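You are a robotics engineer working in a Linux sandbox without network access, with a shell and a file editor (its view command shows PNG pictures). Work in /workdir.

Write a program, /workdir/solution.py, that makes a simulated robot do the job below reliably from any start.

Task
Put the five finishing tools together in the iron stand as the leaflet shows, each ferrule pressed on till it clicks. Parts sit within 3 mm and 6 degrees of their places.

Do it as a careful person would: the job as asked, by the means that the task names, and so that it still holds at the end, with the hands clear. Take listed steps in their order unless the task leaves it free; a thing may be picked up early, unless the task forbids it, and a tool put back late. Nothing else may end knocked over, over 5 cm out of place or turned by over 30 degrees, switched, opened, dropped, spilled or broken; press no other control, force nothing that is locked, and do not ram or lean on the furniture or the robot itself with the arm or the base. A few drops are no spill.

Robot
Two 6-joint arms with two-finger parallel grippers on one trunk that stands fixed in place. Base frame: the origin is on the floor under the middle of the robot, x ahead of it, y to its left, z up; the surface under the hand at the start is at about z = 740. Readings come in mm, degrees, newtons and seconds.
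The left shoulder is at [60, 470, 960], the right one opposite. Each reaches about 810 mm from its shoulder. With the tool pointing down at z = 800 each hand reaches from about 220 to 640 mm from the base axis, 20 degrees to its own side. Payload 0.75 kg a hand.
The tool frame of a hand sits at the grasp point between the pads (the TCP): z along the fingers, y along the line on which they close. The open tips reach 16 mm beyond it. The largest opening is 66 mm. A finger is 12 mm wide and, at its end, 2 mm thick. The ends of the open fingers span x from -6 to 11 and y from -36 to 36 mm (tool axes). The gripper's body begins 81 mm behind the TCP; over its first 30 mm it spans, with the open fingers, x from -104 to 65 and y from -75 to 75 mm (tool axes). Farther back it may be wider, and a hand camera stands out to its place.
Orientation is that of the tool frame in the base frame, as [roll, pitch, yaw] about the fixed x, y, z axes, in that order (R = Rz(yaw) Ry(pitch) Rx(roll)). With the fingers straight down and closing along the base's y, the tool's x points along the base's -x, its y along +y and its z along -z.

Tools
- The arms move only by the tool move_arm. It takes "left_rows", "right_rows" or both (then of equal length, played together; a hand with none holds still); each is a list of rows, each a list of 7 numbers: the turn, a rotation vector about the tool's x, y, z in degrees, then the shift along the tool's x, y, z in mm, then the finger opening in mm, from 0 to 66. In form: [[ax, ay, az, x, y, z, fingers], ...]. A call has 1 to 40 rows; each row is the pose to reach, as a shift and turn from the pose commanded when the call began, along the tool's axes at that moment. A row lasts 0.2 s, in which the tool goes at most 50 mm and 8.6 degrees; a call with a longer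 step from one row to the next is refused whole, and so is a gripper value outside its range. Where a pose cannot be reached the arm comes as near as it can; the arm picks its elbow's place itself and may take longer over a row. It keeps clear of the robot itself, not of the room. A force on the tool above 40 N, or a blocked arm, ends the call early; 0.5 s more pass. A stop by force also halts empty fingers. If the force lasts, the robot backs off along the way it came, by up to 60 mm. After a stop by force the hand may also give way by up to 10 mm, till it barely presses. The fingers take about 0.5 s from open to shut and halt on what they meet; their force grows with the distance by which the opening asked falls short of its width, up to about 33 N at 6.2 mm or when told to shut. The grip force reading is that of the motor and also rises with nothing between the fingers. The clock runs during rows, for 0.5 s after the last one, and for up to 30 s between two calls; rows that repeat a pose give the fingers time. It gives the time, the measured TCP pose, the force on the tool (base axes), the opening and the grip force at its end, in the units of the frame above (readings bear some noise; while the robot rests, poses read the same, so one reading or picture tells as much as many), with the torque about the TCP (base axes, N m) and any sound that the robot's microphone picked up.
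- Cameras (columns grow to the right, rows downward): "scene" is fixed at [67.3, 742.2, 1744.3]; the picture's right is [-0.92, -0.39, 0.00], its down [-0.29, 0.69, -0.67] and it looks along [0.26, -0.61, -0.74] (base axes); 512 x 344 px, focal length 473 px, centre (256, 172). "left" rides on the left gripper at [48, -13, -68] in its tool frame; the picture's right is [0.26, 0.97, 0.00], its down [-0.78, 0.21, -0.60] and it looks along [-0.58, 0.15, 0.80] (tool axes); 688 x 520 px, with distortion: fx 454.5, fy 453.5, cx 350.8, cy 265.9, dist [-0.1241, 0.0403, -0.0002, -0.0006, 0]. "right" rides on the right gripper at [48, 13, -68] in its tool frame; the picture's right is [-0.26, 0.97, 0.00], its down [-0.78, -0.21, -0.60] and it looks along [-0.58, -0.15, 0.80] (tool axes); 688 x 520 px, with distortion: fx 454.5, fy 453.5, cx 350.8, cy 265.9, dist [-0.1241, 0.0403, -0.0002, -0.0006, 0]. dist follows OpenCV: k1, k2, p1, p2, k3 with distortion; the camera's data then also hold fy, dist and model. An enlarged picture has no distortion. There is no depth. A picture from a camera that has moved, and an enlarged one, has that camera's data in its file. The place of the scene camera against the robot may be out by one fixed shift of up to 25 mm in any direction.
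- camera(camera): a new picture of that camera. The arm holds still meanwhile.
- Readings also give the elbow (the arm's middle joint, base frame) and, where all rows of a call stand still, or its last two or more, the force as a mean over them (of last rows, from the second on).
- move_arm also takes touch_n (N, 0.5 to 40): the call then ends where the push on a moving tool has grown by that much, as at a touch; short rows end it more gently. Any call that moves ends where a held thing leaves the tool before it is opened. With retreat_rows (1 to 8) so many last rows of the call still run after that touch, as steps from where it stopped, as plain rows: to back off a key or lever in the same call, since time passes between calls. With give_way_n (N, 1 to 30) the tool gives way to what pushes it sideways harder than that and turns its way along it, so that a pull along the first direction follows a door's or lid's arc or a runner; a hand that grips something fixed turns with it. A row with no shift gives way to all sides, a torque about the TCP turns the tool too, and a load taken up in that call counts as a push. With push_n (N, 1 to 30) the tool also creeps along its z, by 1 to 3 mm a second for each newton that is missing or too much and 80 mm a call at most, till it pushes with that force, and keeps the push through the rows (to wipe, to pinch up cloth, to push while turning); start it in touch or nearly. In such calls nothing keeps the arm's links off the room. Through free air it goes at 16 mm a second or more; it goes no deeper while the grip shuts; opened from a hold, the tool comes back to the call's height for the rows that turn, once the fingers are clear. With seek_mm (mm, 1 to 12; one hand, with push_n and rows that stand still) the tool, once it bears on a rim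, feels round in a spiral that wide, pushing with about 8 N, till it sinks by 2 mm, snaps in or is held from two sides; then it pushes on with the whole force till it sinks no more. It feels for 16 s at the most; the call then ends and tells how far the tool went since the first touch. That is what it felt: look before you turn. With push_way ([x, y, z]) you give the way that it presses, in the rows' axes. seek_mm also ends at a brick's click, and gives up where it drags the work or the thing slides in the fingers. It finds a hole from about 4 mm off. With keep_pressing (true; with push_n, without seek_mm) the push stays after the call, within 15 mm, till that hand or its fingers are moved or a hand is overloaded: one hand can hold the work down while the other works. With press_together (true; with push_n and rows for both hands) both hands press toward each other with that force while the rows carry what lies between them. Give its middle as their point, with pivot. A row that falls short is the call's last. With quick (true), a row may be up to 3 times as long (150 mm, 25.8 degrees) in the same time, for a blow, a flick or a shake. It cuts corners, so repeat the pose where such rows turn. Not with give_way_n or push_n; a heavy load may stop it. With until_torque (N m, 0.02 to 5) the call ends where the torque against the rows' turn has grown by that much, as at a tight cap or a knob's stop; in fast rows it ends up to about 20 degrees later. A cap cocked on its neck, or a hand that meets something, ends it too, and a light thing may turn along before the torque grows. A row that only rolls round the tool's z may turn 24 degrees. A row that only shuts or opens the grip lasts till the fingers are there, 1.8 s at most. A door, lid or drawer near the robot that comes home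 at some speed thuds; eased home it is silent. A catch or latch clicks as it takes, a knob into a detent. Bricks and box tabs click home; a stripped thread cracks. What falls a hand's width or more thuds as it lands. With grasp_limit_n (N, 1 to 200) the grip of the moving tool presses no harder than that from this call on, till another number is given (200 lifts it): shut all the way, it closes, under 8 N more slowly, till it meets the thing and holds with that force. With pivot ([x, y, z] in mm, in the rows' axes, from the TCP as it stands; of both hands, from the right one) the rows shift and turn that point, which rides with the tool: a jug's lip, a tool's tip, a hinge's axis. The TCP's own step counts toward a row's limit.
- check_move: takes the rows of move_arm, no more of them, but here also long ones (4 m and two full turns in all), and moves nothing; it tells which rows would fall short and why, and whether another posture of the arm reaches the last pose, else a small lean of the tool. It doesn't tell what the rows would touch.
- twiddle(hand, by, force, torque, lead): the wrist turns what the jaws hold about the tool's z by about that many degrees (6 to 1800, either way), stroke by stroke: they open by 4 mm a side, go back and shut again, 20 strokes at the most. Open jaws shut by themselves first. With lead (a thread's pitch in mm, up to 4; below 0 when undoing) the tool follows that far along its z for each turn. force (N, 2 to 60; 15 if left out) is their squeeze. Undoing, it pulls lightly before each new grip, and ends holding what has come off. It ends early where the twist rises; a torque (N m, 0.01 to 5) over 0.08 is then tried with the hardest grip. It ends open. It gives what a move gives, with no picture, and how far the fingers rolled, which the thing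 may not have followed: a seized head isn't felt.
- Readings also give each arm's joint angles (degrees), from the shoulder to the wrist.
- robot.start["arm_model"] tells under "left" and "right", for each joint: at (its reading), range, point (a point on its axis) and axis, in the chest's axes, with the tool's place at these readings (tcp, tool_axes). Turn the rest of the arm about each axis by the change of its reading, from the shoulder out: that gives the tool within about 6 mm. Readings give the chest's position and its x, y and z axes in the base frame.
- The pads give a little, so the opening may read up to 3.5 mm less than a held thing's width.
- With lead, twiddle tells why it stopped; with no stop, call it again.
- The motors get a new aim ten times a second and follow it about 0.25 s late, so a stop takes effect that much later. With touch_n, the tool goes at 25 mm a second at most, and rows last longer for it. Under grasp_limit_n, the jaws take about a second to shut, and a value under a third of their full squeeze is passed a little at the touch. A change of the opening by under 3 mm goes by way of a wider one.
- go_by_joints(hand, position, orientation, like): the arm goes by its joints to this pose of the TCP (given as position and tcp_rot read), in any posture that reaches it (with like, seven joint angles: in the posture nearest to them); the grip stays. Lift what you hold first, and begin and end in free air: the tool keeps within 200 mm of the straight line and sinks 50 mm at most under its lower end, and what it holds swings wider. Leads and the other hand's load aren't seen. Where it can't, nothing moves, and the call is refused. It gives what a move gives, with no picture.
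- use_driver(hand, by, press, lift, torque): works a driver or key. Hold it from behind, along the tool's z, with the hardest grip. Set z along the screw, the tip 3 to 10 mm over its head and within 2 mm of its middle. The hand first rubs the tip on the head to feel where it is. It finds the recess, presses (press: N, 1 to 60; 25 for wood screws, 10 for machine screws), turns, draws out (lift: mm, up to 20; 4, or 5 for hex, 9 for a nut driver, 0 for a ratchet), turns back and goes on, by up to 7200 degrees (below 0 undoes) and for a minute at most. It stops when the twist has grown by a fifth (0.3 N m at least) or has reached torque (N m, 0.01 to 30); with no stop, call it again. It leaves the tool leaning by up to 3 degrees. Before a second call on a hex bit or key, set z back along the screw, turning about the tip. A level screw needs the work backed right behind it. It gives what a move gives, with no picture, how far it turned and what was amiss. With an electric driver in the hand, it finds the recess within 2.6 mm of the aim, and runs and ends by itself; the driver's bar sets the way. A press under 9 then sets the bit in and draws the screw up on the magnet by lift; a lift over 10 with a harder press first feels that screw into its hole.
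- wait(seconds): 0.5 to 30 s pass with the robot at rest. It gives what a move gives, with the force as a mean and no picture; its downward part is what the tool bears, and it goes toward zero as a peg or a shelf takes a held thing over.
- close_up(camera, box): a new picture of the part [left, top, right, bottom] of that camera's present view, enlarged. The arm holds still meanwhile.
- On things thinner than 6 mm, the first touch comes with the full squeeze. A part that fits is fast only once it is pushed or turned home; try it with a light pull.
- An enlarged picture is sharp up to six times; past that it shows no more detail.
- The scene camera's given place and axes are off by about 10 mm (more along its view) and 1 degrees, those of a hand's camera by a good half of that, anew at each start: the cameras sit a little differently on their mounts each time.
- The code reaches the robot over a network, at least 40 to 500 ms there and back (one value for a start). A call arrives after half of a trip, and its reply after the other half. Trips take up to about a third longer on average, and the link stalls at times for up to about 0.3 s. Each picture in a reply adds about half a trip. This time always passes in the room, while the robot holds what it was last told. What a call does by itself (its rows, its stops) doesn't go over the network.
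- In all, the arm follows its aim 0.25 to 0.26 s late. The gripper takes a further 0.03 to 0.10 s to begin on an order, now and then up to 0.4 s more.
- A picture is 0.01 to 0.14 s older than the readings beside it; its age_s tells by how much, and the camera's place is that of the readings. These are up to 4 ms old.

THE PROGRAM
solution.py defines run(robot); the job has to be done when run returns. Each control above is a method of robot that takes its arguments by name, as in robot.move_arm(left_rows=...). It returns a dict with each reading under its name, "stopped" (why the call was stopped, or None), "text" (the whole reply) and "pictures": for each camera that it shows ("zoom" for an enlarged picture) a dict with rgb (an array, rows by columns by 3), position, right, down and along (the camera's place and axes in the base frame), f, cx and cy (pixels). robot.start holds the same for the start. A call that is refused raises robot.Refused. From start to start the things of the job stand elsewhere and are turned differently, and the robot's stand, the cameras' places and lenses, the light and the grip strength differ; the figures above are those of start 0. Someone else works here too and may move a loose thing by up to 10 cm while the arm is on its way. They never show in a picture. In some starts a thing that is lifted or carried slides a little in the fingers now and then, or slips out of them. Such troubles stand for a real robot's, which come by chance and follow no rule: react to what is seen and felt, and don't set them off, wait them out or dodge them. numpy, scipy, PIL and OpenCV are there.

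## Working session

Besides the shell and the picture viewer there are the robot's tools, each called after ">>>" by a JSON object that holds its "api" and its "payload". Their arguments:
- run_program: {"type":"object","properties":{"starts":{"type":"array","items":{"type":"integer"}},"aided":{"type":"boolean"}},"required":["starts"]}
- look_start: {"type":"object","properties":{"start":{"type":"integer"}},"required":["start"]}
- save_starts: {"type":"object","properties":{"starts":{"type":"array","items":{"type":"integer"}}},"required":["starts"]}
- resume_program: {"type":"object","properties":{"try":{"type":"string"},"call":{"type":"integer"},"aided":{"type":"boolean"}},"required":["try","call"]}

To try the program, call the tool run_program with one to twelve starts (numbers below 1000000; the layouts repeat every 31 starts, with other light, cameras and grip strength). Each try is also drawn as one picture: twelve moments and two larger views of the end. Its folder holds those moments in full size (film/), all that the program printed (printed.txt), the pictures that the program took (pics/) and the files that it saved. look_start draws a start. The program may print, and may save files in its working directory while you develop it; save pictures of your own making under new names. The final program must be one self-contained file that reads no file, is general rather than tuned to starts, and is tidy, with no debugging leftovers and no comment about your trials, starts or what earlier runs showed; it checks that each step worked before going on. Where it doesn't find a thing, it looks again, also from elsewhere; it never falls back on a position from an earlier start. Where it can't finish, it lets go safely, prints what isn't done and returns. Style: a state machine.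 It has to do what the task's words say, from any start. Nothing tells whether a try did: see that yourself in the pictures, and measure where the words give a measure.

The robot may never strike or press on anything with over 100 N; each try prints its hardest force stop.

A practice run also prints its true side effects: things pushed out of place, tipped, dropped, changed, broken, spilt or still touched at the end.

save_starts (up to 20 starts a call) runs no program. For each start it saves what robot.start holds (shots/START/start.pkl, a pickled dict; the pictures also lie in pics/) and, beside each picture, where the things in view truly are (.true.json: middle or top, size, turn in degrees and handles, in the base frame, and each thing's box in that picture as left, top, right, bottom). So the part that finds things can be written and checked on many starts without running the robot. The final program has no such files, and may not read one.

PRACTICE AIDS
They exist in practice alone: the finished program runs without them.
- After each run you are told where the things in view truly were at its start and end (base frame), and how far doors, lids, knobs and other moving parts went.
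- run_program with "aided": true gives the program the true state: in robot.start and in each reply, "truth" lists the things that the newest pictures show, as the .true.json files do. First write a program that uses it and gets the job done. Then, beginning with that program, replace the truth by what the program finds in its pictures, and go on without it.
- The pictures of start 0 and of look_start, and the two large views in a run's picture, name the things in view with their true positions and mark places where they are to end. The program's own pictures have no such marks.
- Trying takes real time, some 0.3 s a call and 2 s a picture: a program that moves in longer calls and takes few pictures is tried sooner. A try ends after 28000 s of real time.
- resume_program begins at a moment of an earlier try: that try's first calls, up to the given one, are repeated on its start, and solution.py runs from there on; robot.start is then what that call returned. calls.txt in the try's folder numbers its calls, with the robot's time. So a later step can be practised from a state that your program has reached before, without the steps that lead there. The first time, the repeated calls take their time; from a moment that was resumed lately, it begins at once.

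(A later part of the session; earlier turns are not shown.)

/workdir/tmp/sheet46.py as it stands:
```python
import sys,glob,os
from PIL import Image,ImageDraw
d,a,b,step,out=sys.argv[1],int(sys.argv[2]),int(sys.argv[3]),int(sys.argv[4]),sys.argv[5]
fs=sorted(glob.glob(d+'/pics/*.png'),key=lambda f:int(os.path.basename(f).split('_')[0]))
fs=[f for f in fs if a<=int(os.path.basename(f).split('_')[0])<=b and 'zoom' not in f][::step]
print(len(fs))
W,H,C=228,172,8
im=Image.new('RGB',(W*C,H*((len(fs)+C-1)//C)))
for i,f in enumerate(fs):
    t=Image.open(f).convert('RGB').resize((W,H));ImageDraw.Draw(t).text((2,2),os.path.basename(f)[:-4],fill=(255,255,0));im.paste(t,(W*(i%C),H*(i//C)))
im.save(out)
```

View /workdir/tmp/s218.png

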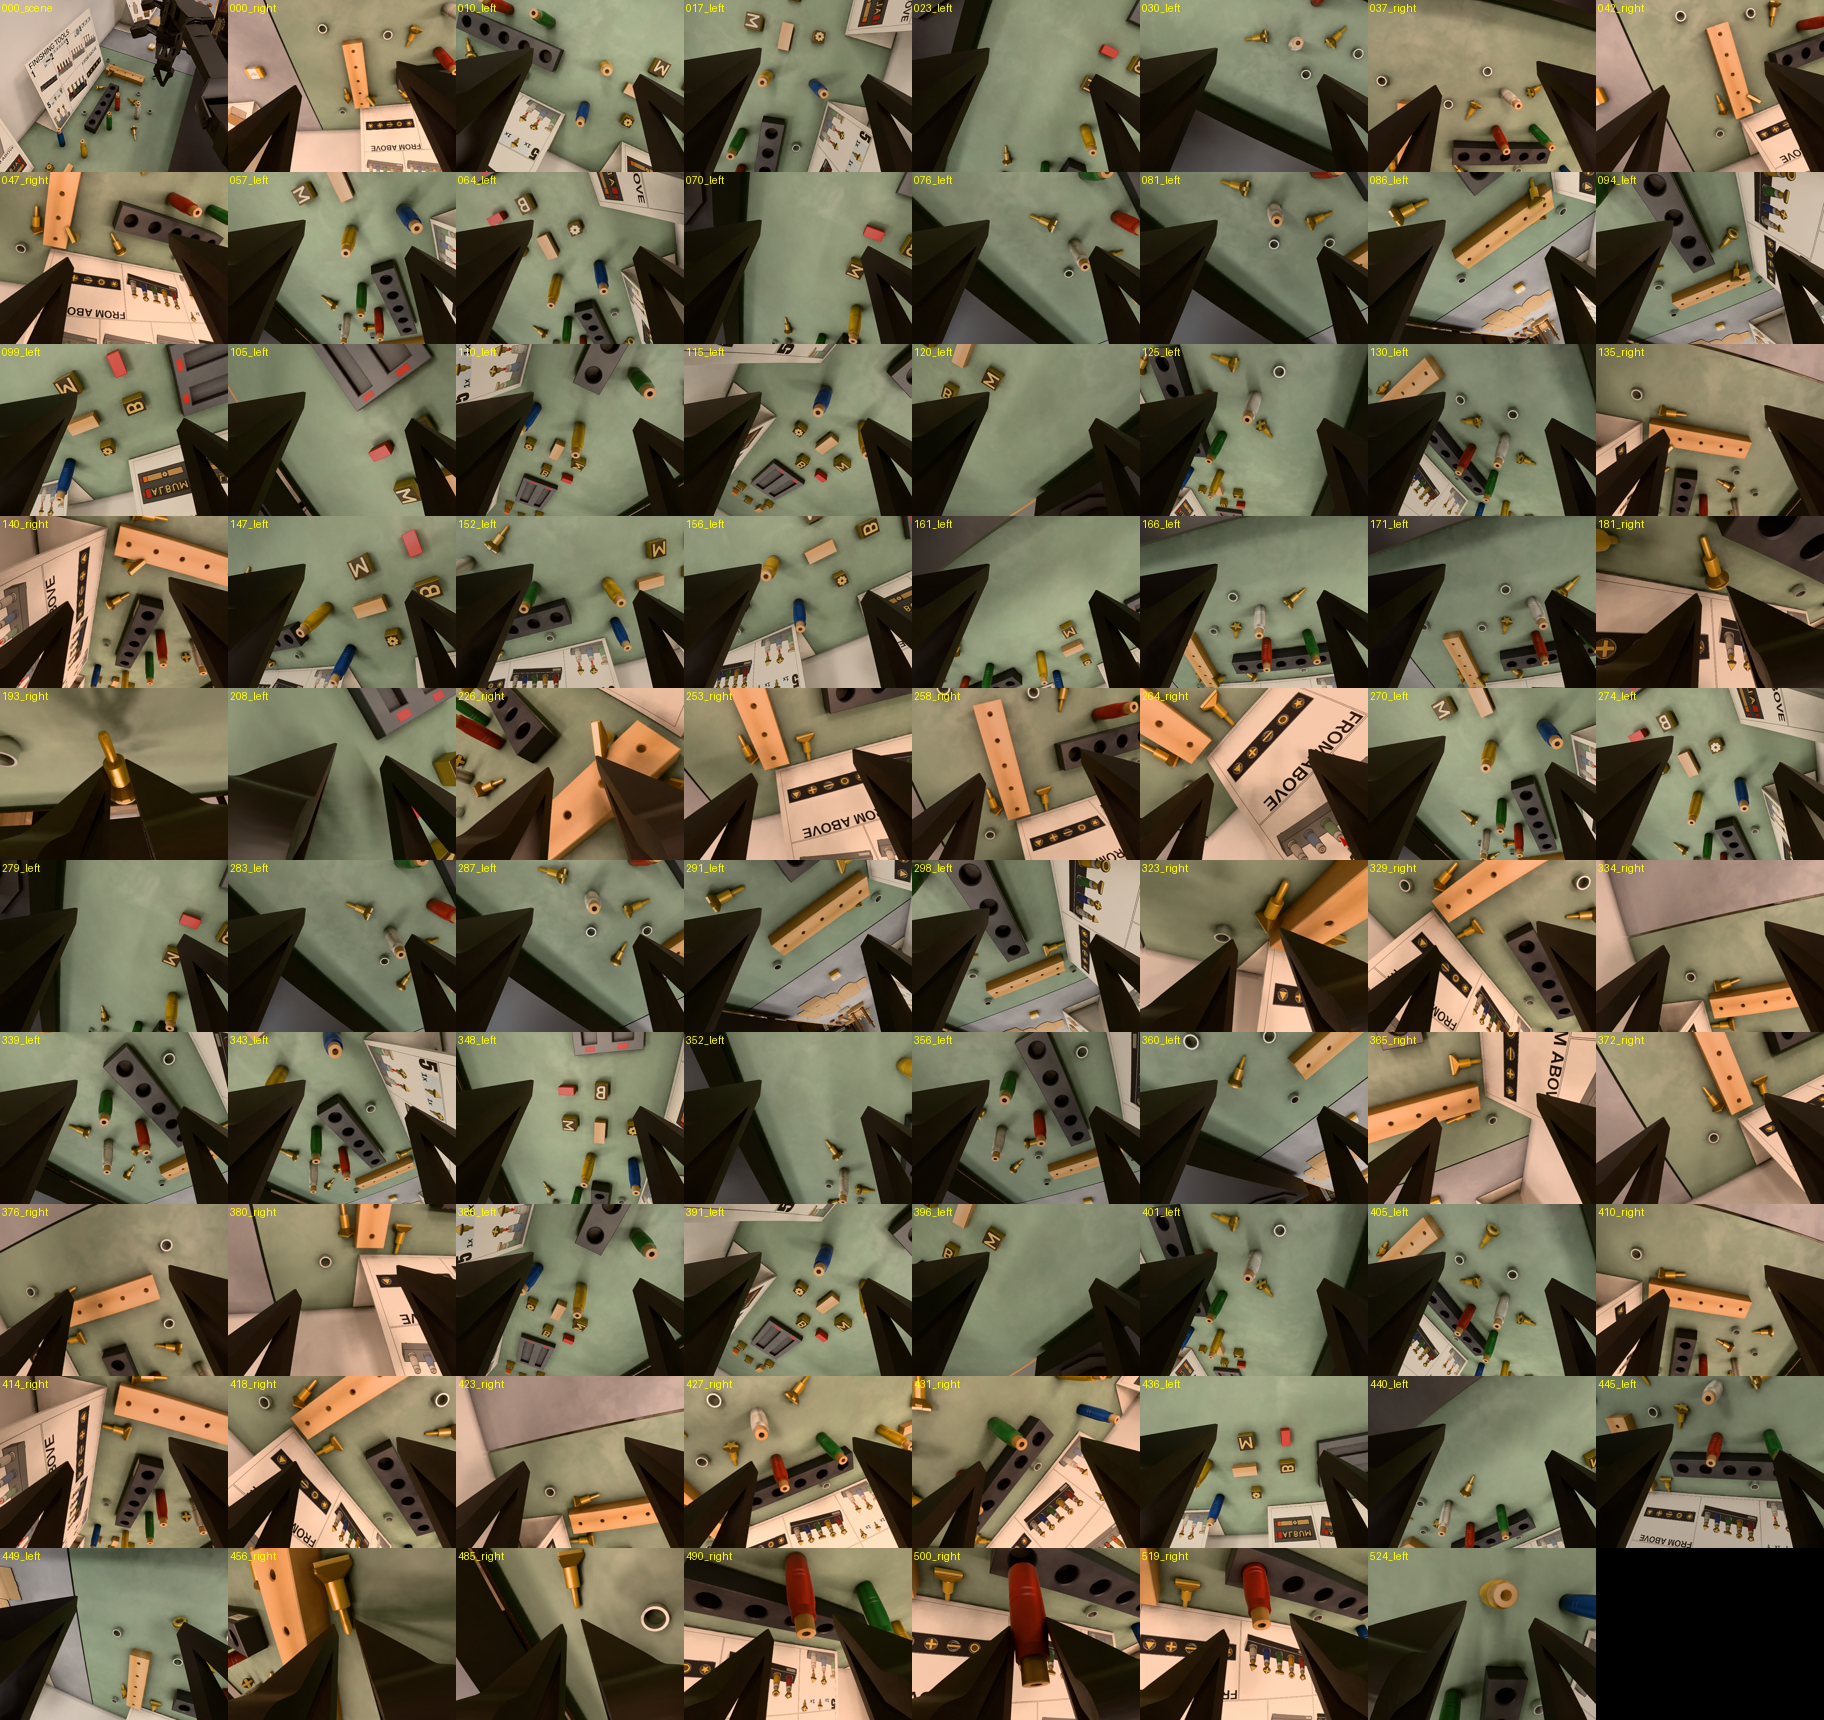

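```bash
cd /workdir; awk '$2>540 && $2<545' runs/046_start215/calls.txt | head -1; python tmp/sheet46.py runs/046_start215 400 1300 2 tmp/s215.png
```

```text
379 540.2 s move_arm
53
```

View /workdir/tmp/s215.png

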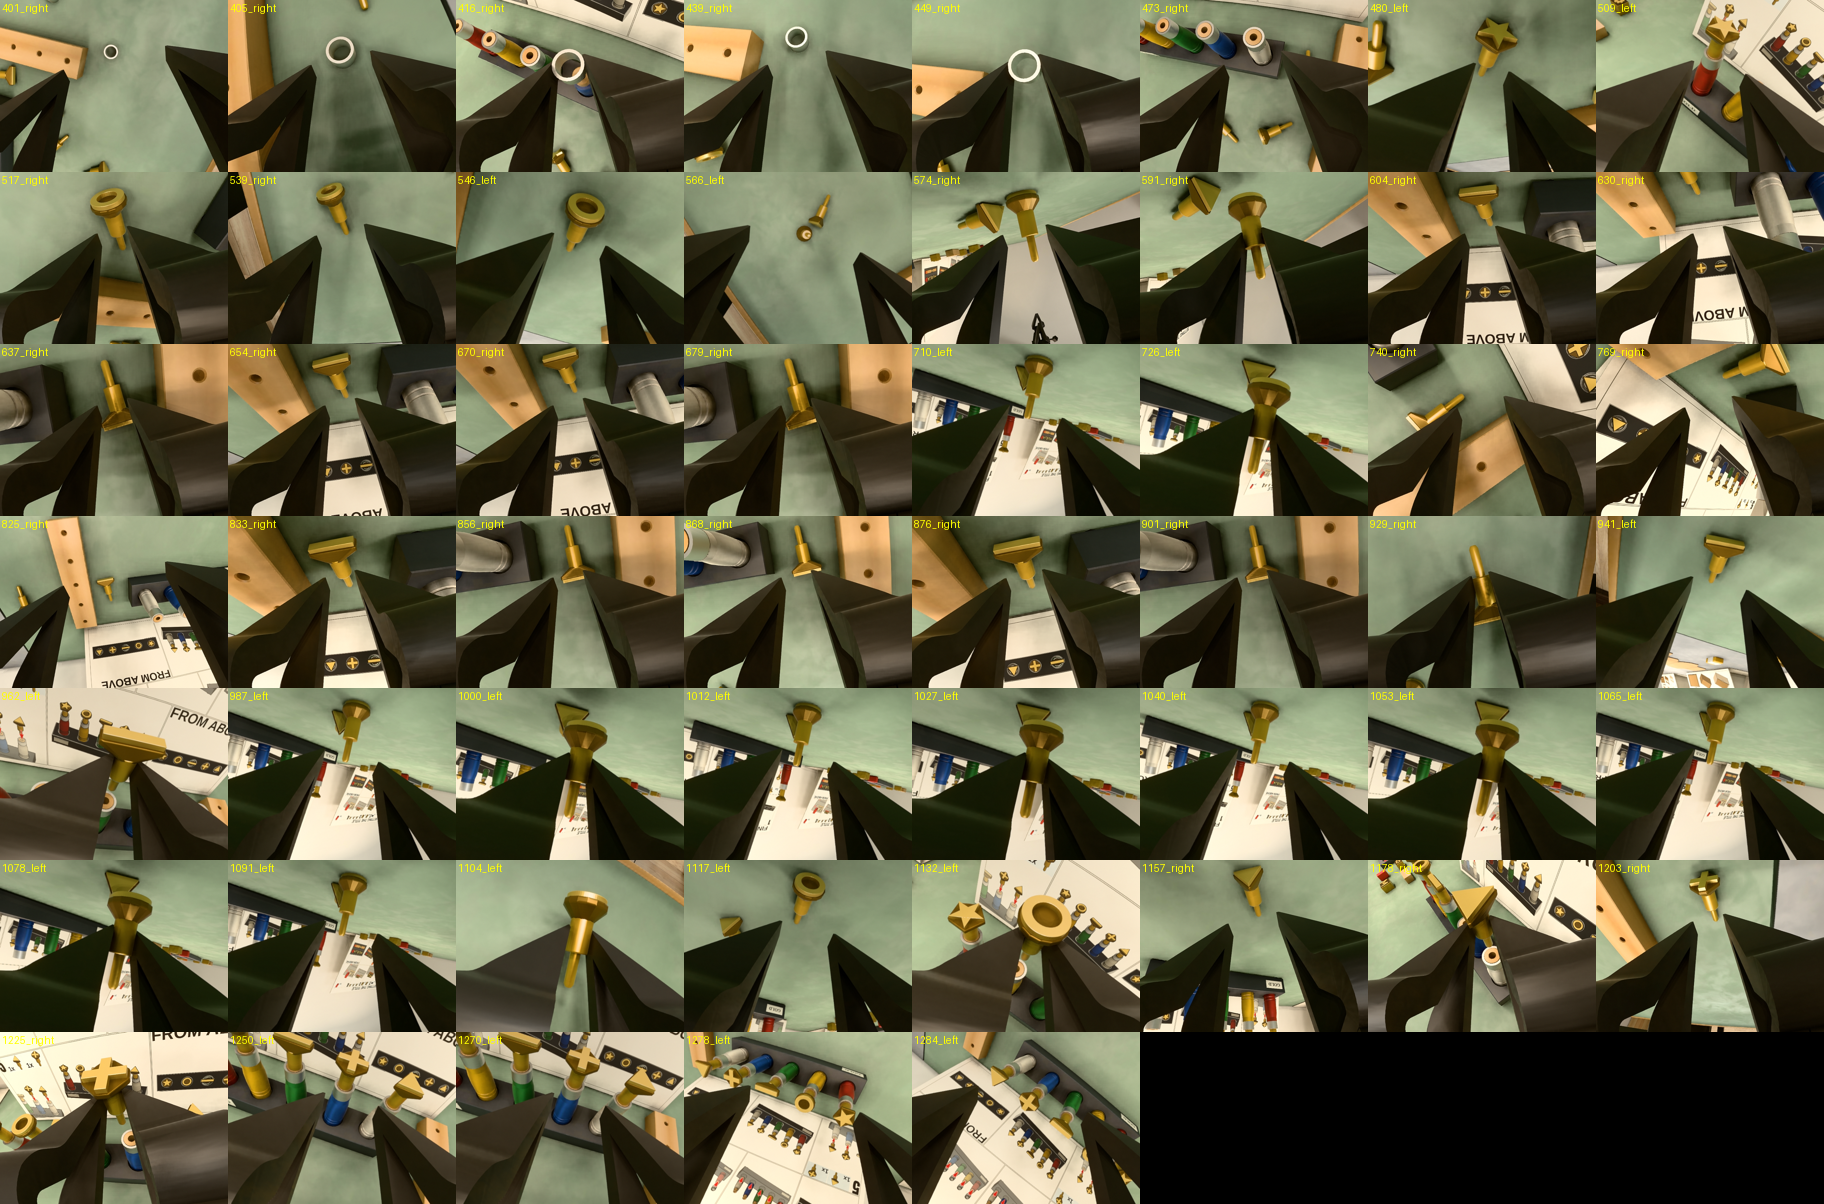

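```bash
cd /workdir; python tmp/sheet46.py runs/046_start215 535 575 1 tmp/s215b.png; sed -n 505,535p runs/046_start215/calls.txt | tr '\n' ';'; for s in 210 211 212 213 214 216 217 219 220 221; do python tmp/sheet46.py runs/046_start$s 40 1300 1 tmp/s$s.png; done; grep -n "thud\|left the\|leaves\|slipped\|Mishap(" src/*.py | cut -c1-170 | head -60
```

```text
7
505 721.0 s move_arm;506 723.0 s move_arm;507 723.1 s close_up;508 726.5 s move_arm;509 727.4 s move_arm;510 728.2 s go_by_joints;511 728.9 s move_arm;512 730.1 s move_arm;513 731.7 s move_arm;514 733.4 s move_arm;515 735.4 s move_arm;516 735.4 s camera;517 739.2 s move_arm;518 739.2 s camera;519 740.0 s close_up;520 740.5 s close_up;521 748.1 s move_arm;522 753.8 s move_arm;523 753.9 s camera;524 756.3 s close_up;525 758.5 s move_arm;526 758.5 s camera;527 760.9 s move_arm;528 762.7 s move_arm;529 763.5 s move_arm;530 764.2 s move_arm;531 765.0 s move_arm;532 766.1 s move_arm;533 767.7 s move_arm;534 769.6 s move_arm;535 769.7 s close_up;87
93
94
110
93
88
88
91
90
100
src/a_math.py:19:    recover         a move was stopped, or a part has moved, slid or slipped out
src/f_belief.py:88:    def slipped(self):
src/i_plan.py:359:    """Joint waypoints to a posture, as low as leaves room; near its ends the path may be as tight as they are."""
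src/j_skill.py:5:class Mishap(Exception):
src/j_skill.py:90:            raise Mishap("the move was stopped")
src/j_skill.py:91:        if hand.slipped:
src/j_skill.py:92:            raise Mishap("the part slipped out")
src/j_skill.py:96:            raise Mishap("the part has slid")
src/j_skill.py:110:            raise Mishap("there is no way")
src/j_skill.py:123:            raise Mishap("that is out of reach")
src/j_skill.py:140:                raise Mishap("the hand is held up")
src/j_skill.py:171:        """As wide an opening as leaves room."""
src/j_skill.py:184:            raise Mishap("the part is not to be seen")
src/j_skill.py:188:            raise Mishap("the part has moved")
src/j_skill.py:200:            raise Mishap("it is another head")
src/j_skill.py:206:            raise Mishap("something is in the way")
src/j_skill.py:213:            raise Mishap("the fingers missed the part")
src/j_skill.py:225:            raise Mishap("the part has moved")
src/j_skill.py:255:            raise Mishap("the held part has shifted")
src/j_skill.py:264:        """Lowers a part that may hang otherwise than believed till the hand stalls, and leaves it to be found anew."""
src/j_skill.py:301:            raise Mishap("the held part has shifted")
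src/j_skill.py:331:        raise Mishap("the part does not go in")
src/k_job.py:343:            raise Mishap("the held part has shifted")
src/k_job.py:367:            raise Mishap("the part sticks")
src/k_job.py:456:        if part and self.depth() > (-25 if hand.slipped else part.kind.safe_depth):
src/k_job.py:458:        if hand.slipped:
src/k_job.py:481:                elif self.hand.load and not self.hand.slipped:
```

View /workdir/tmp/s215b.png

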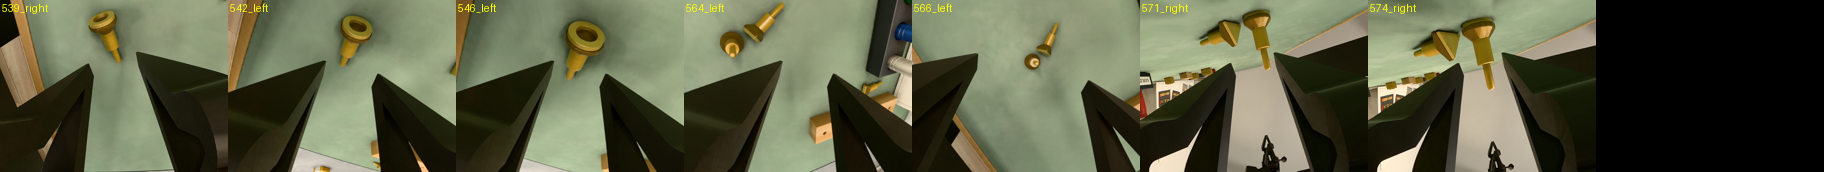

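View /workdir/tmp/s210.png

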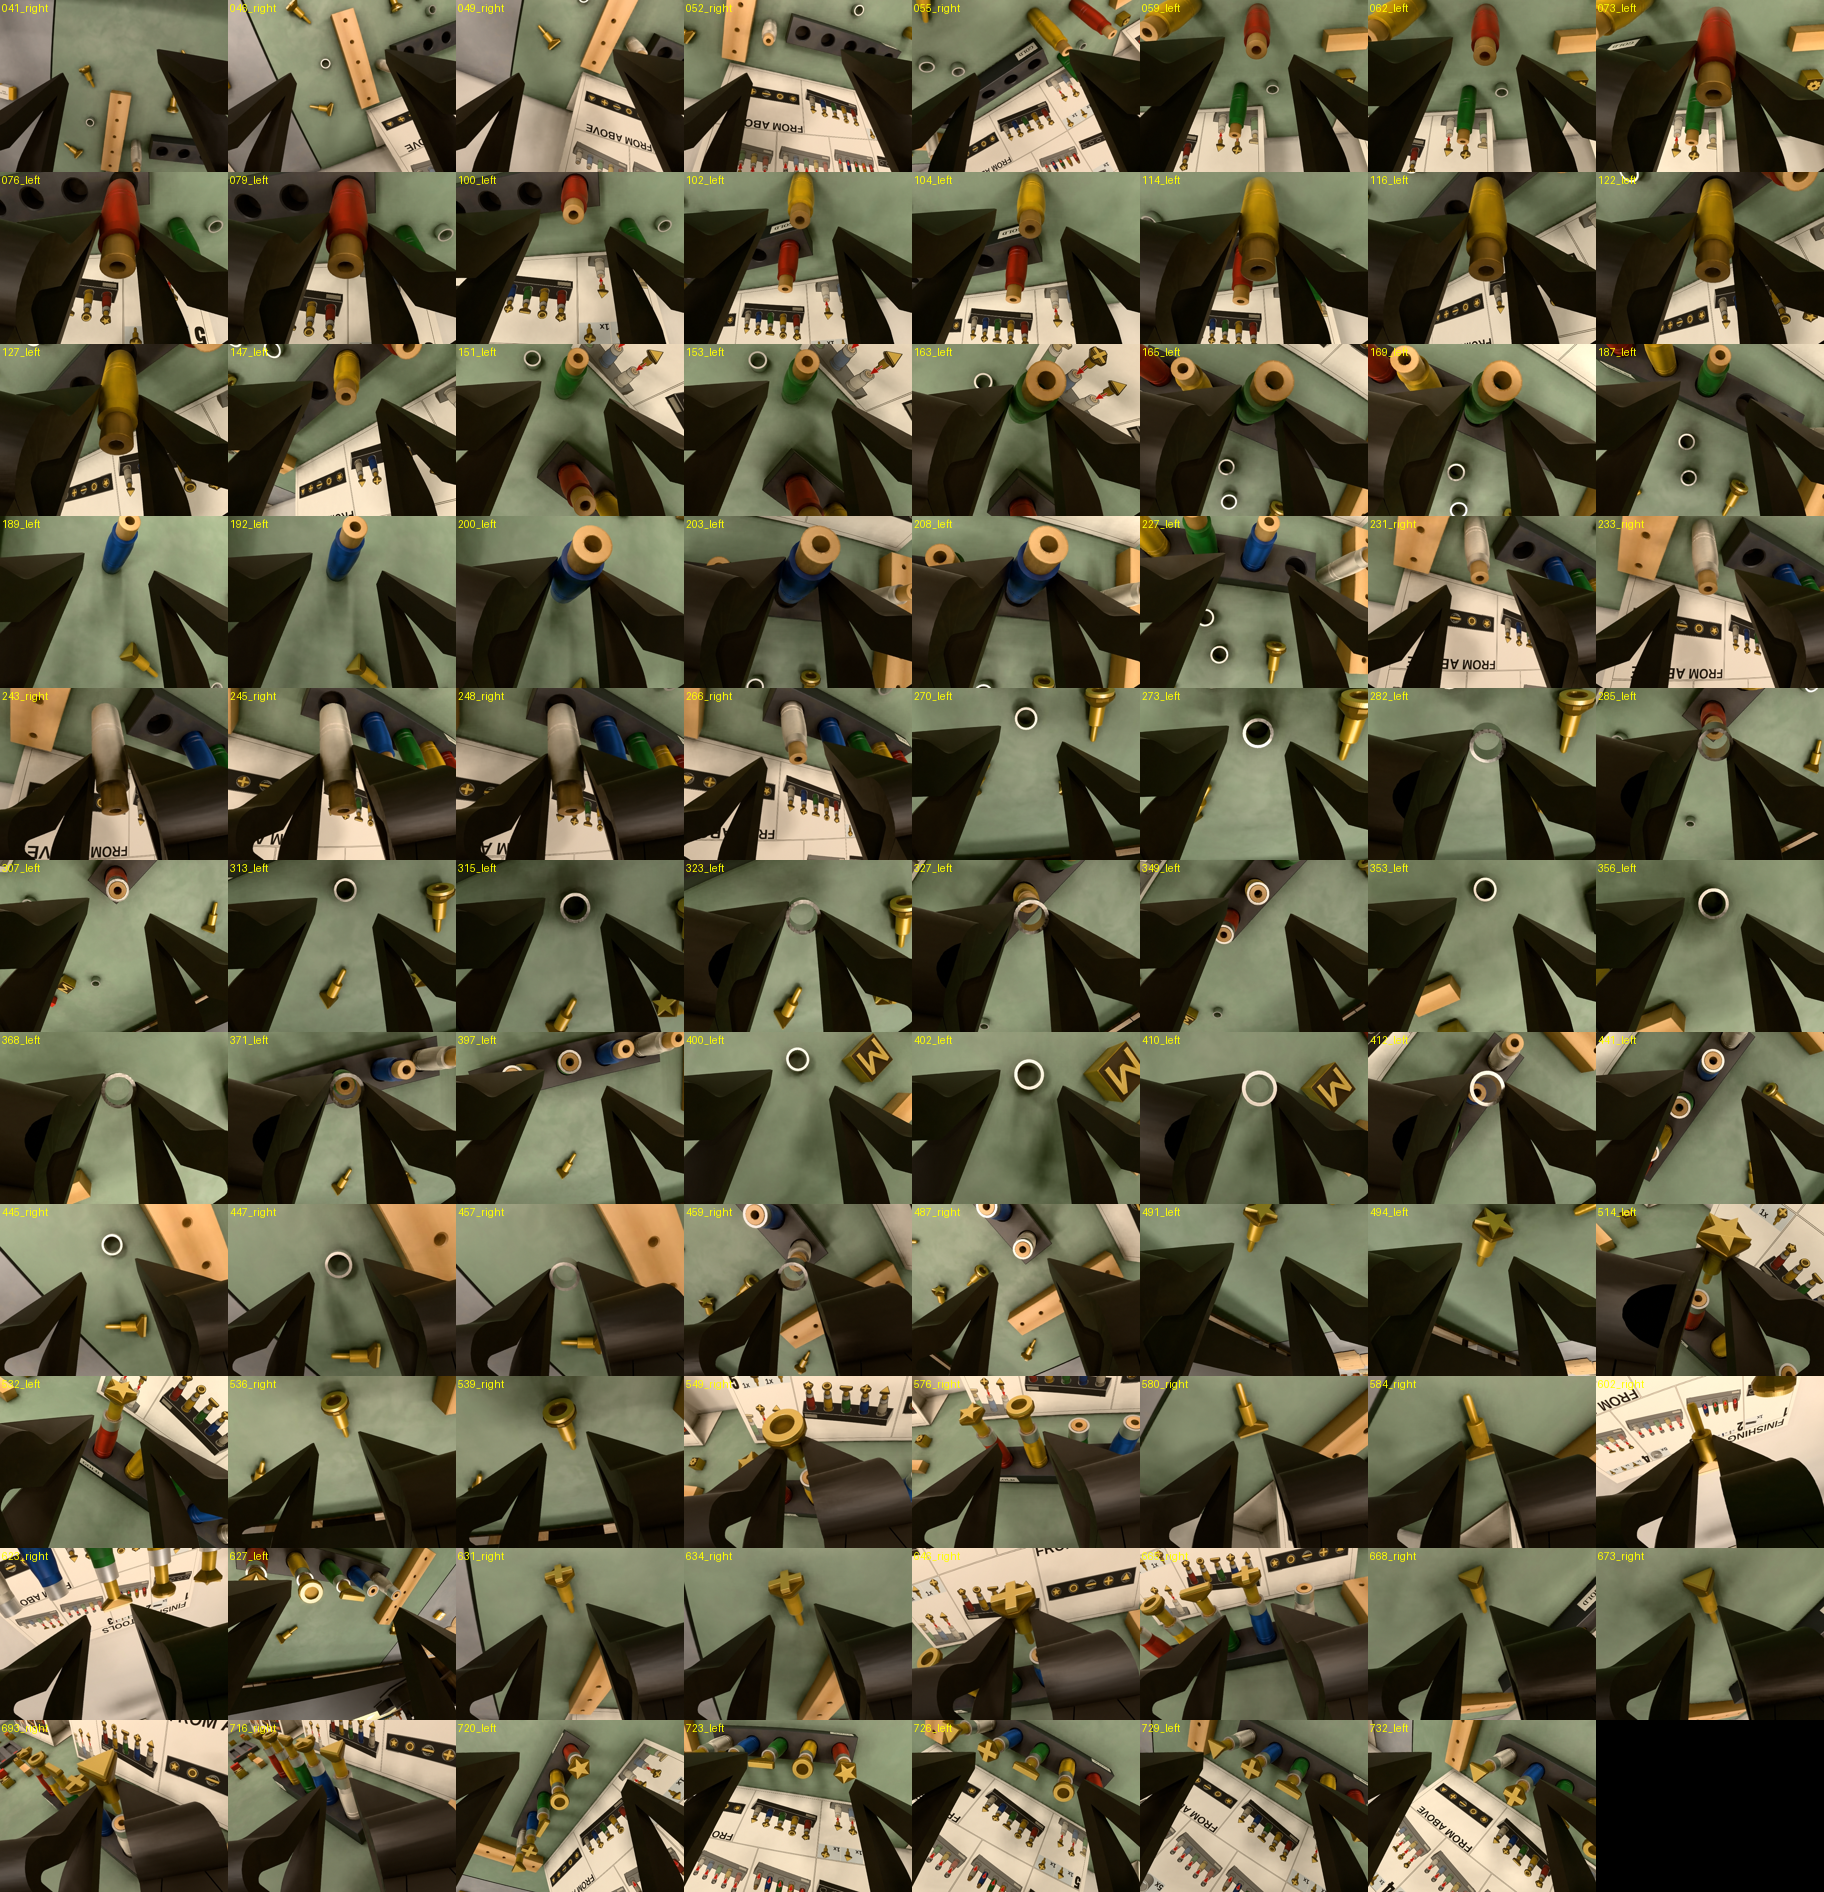

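View /workdir/tmp/s211.png

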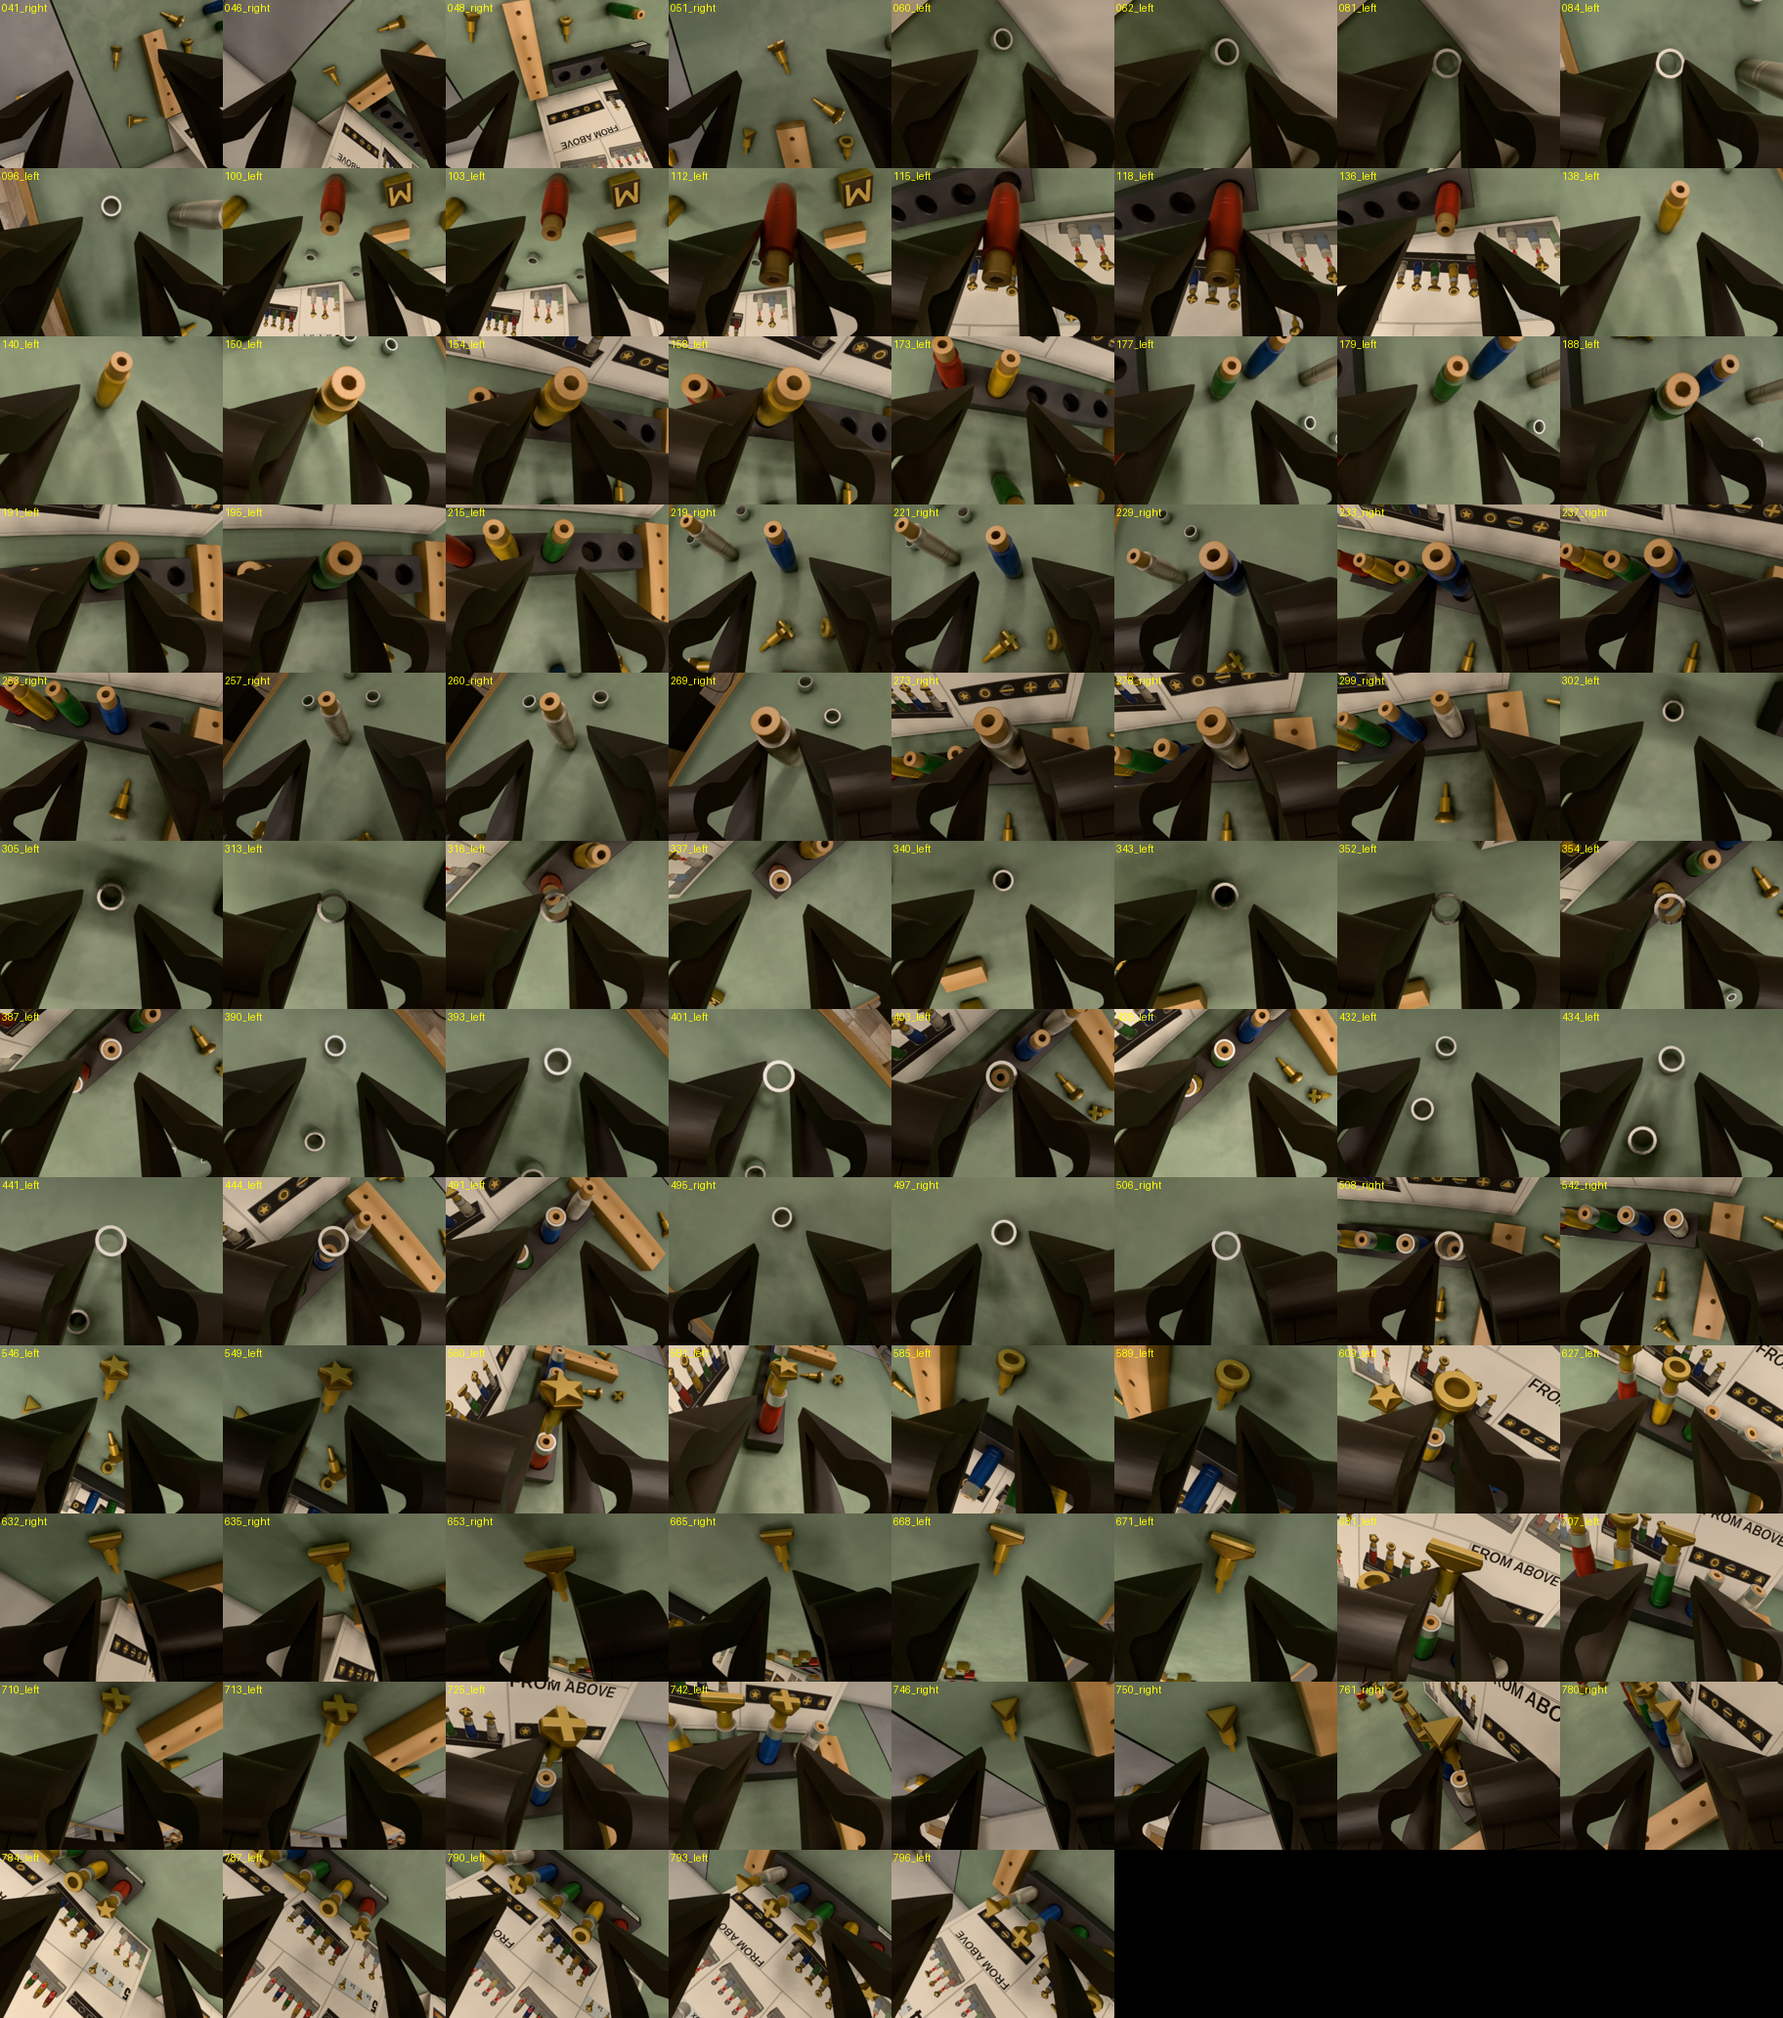

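View /workdir/tmp/s212.png

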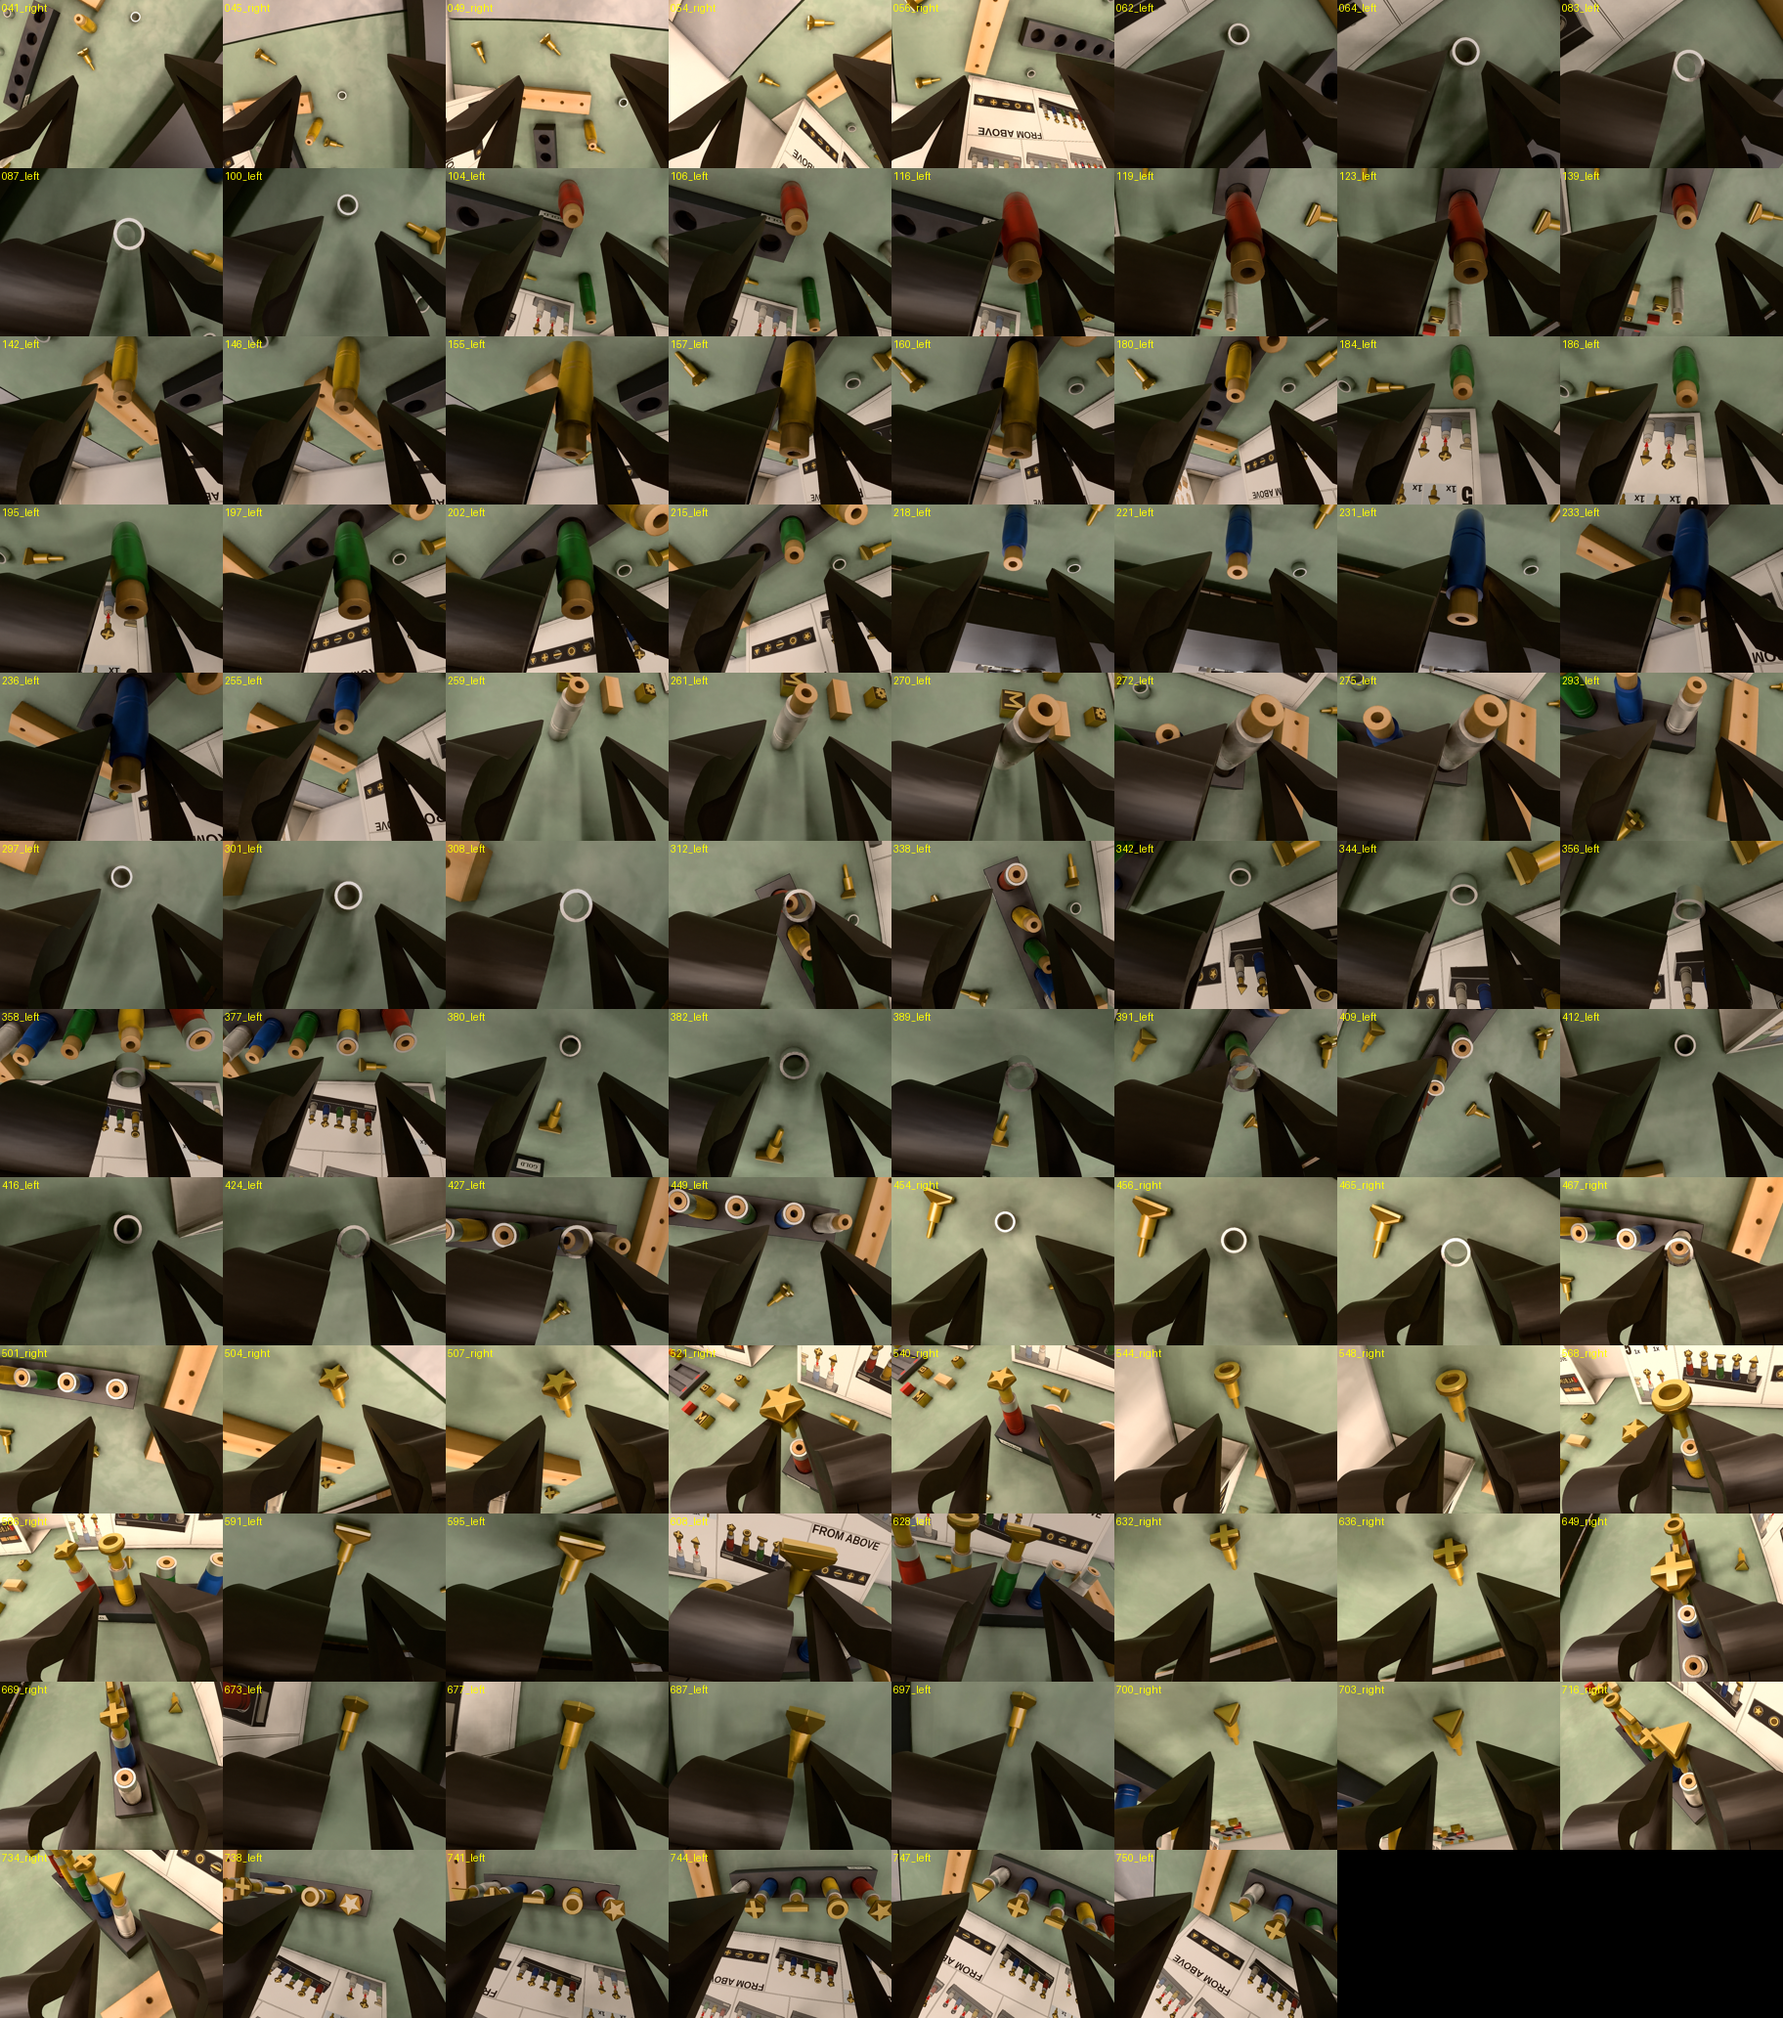

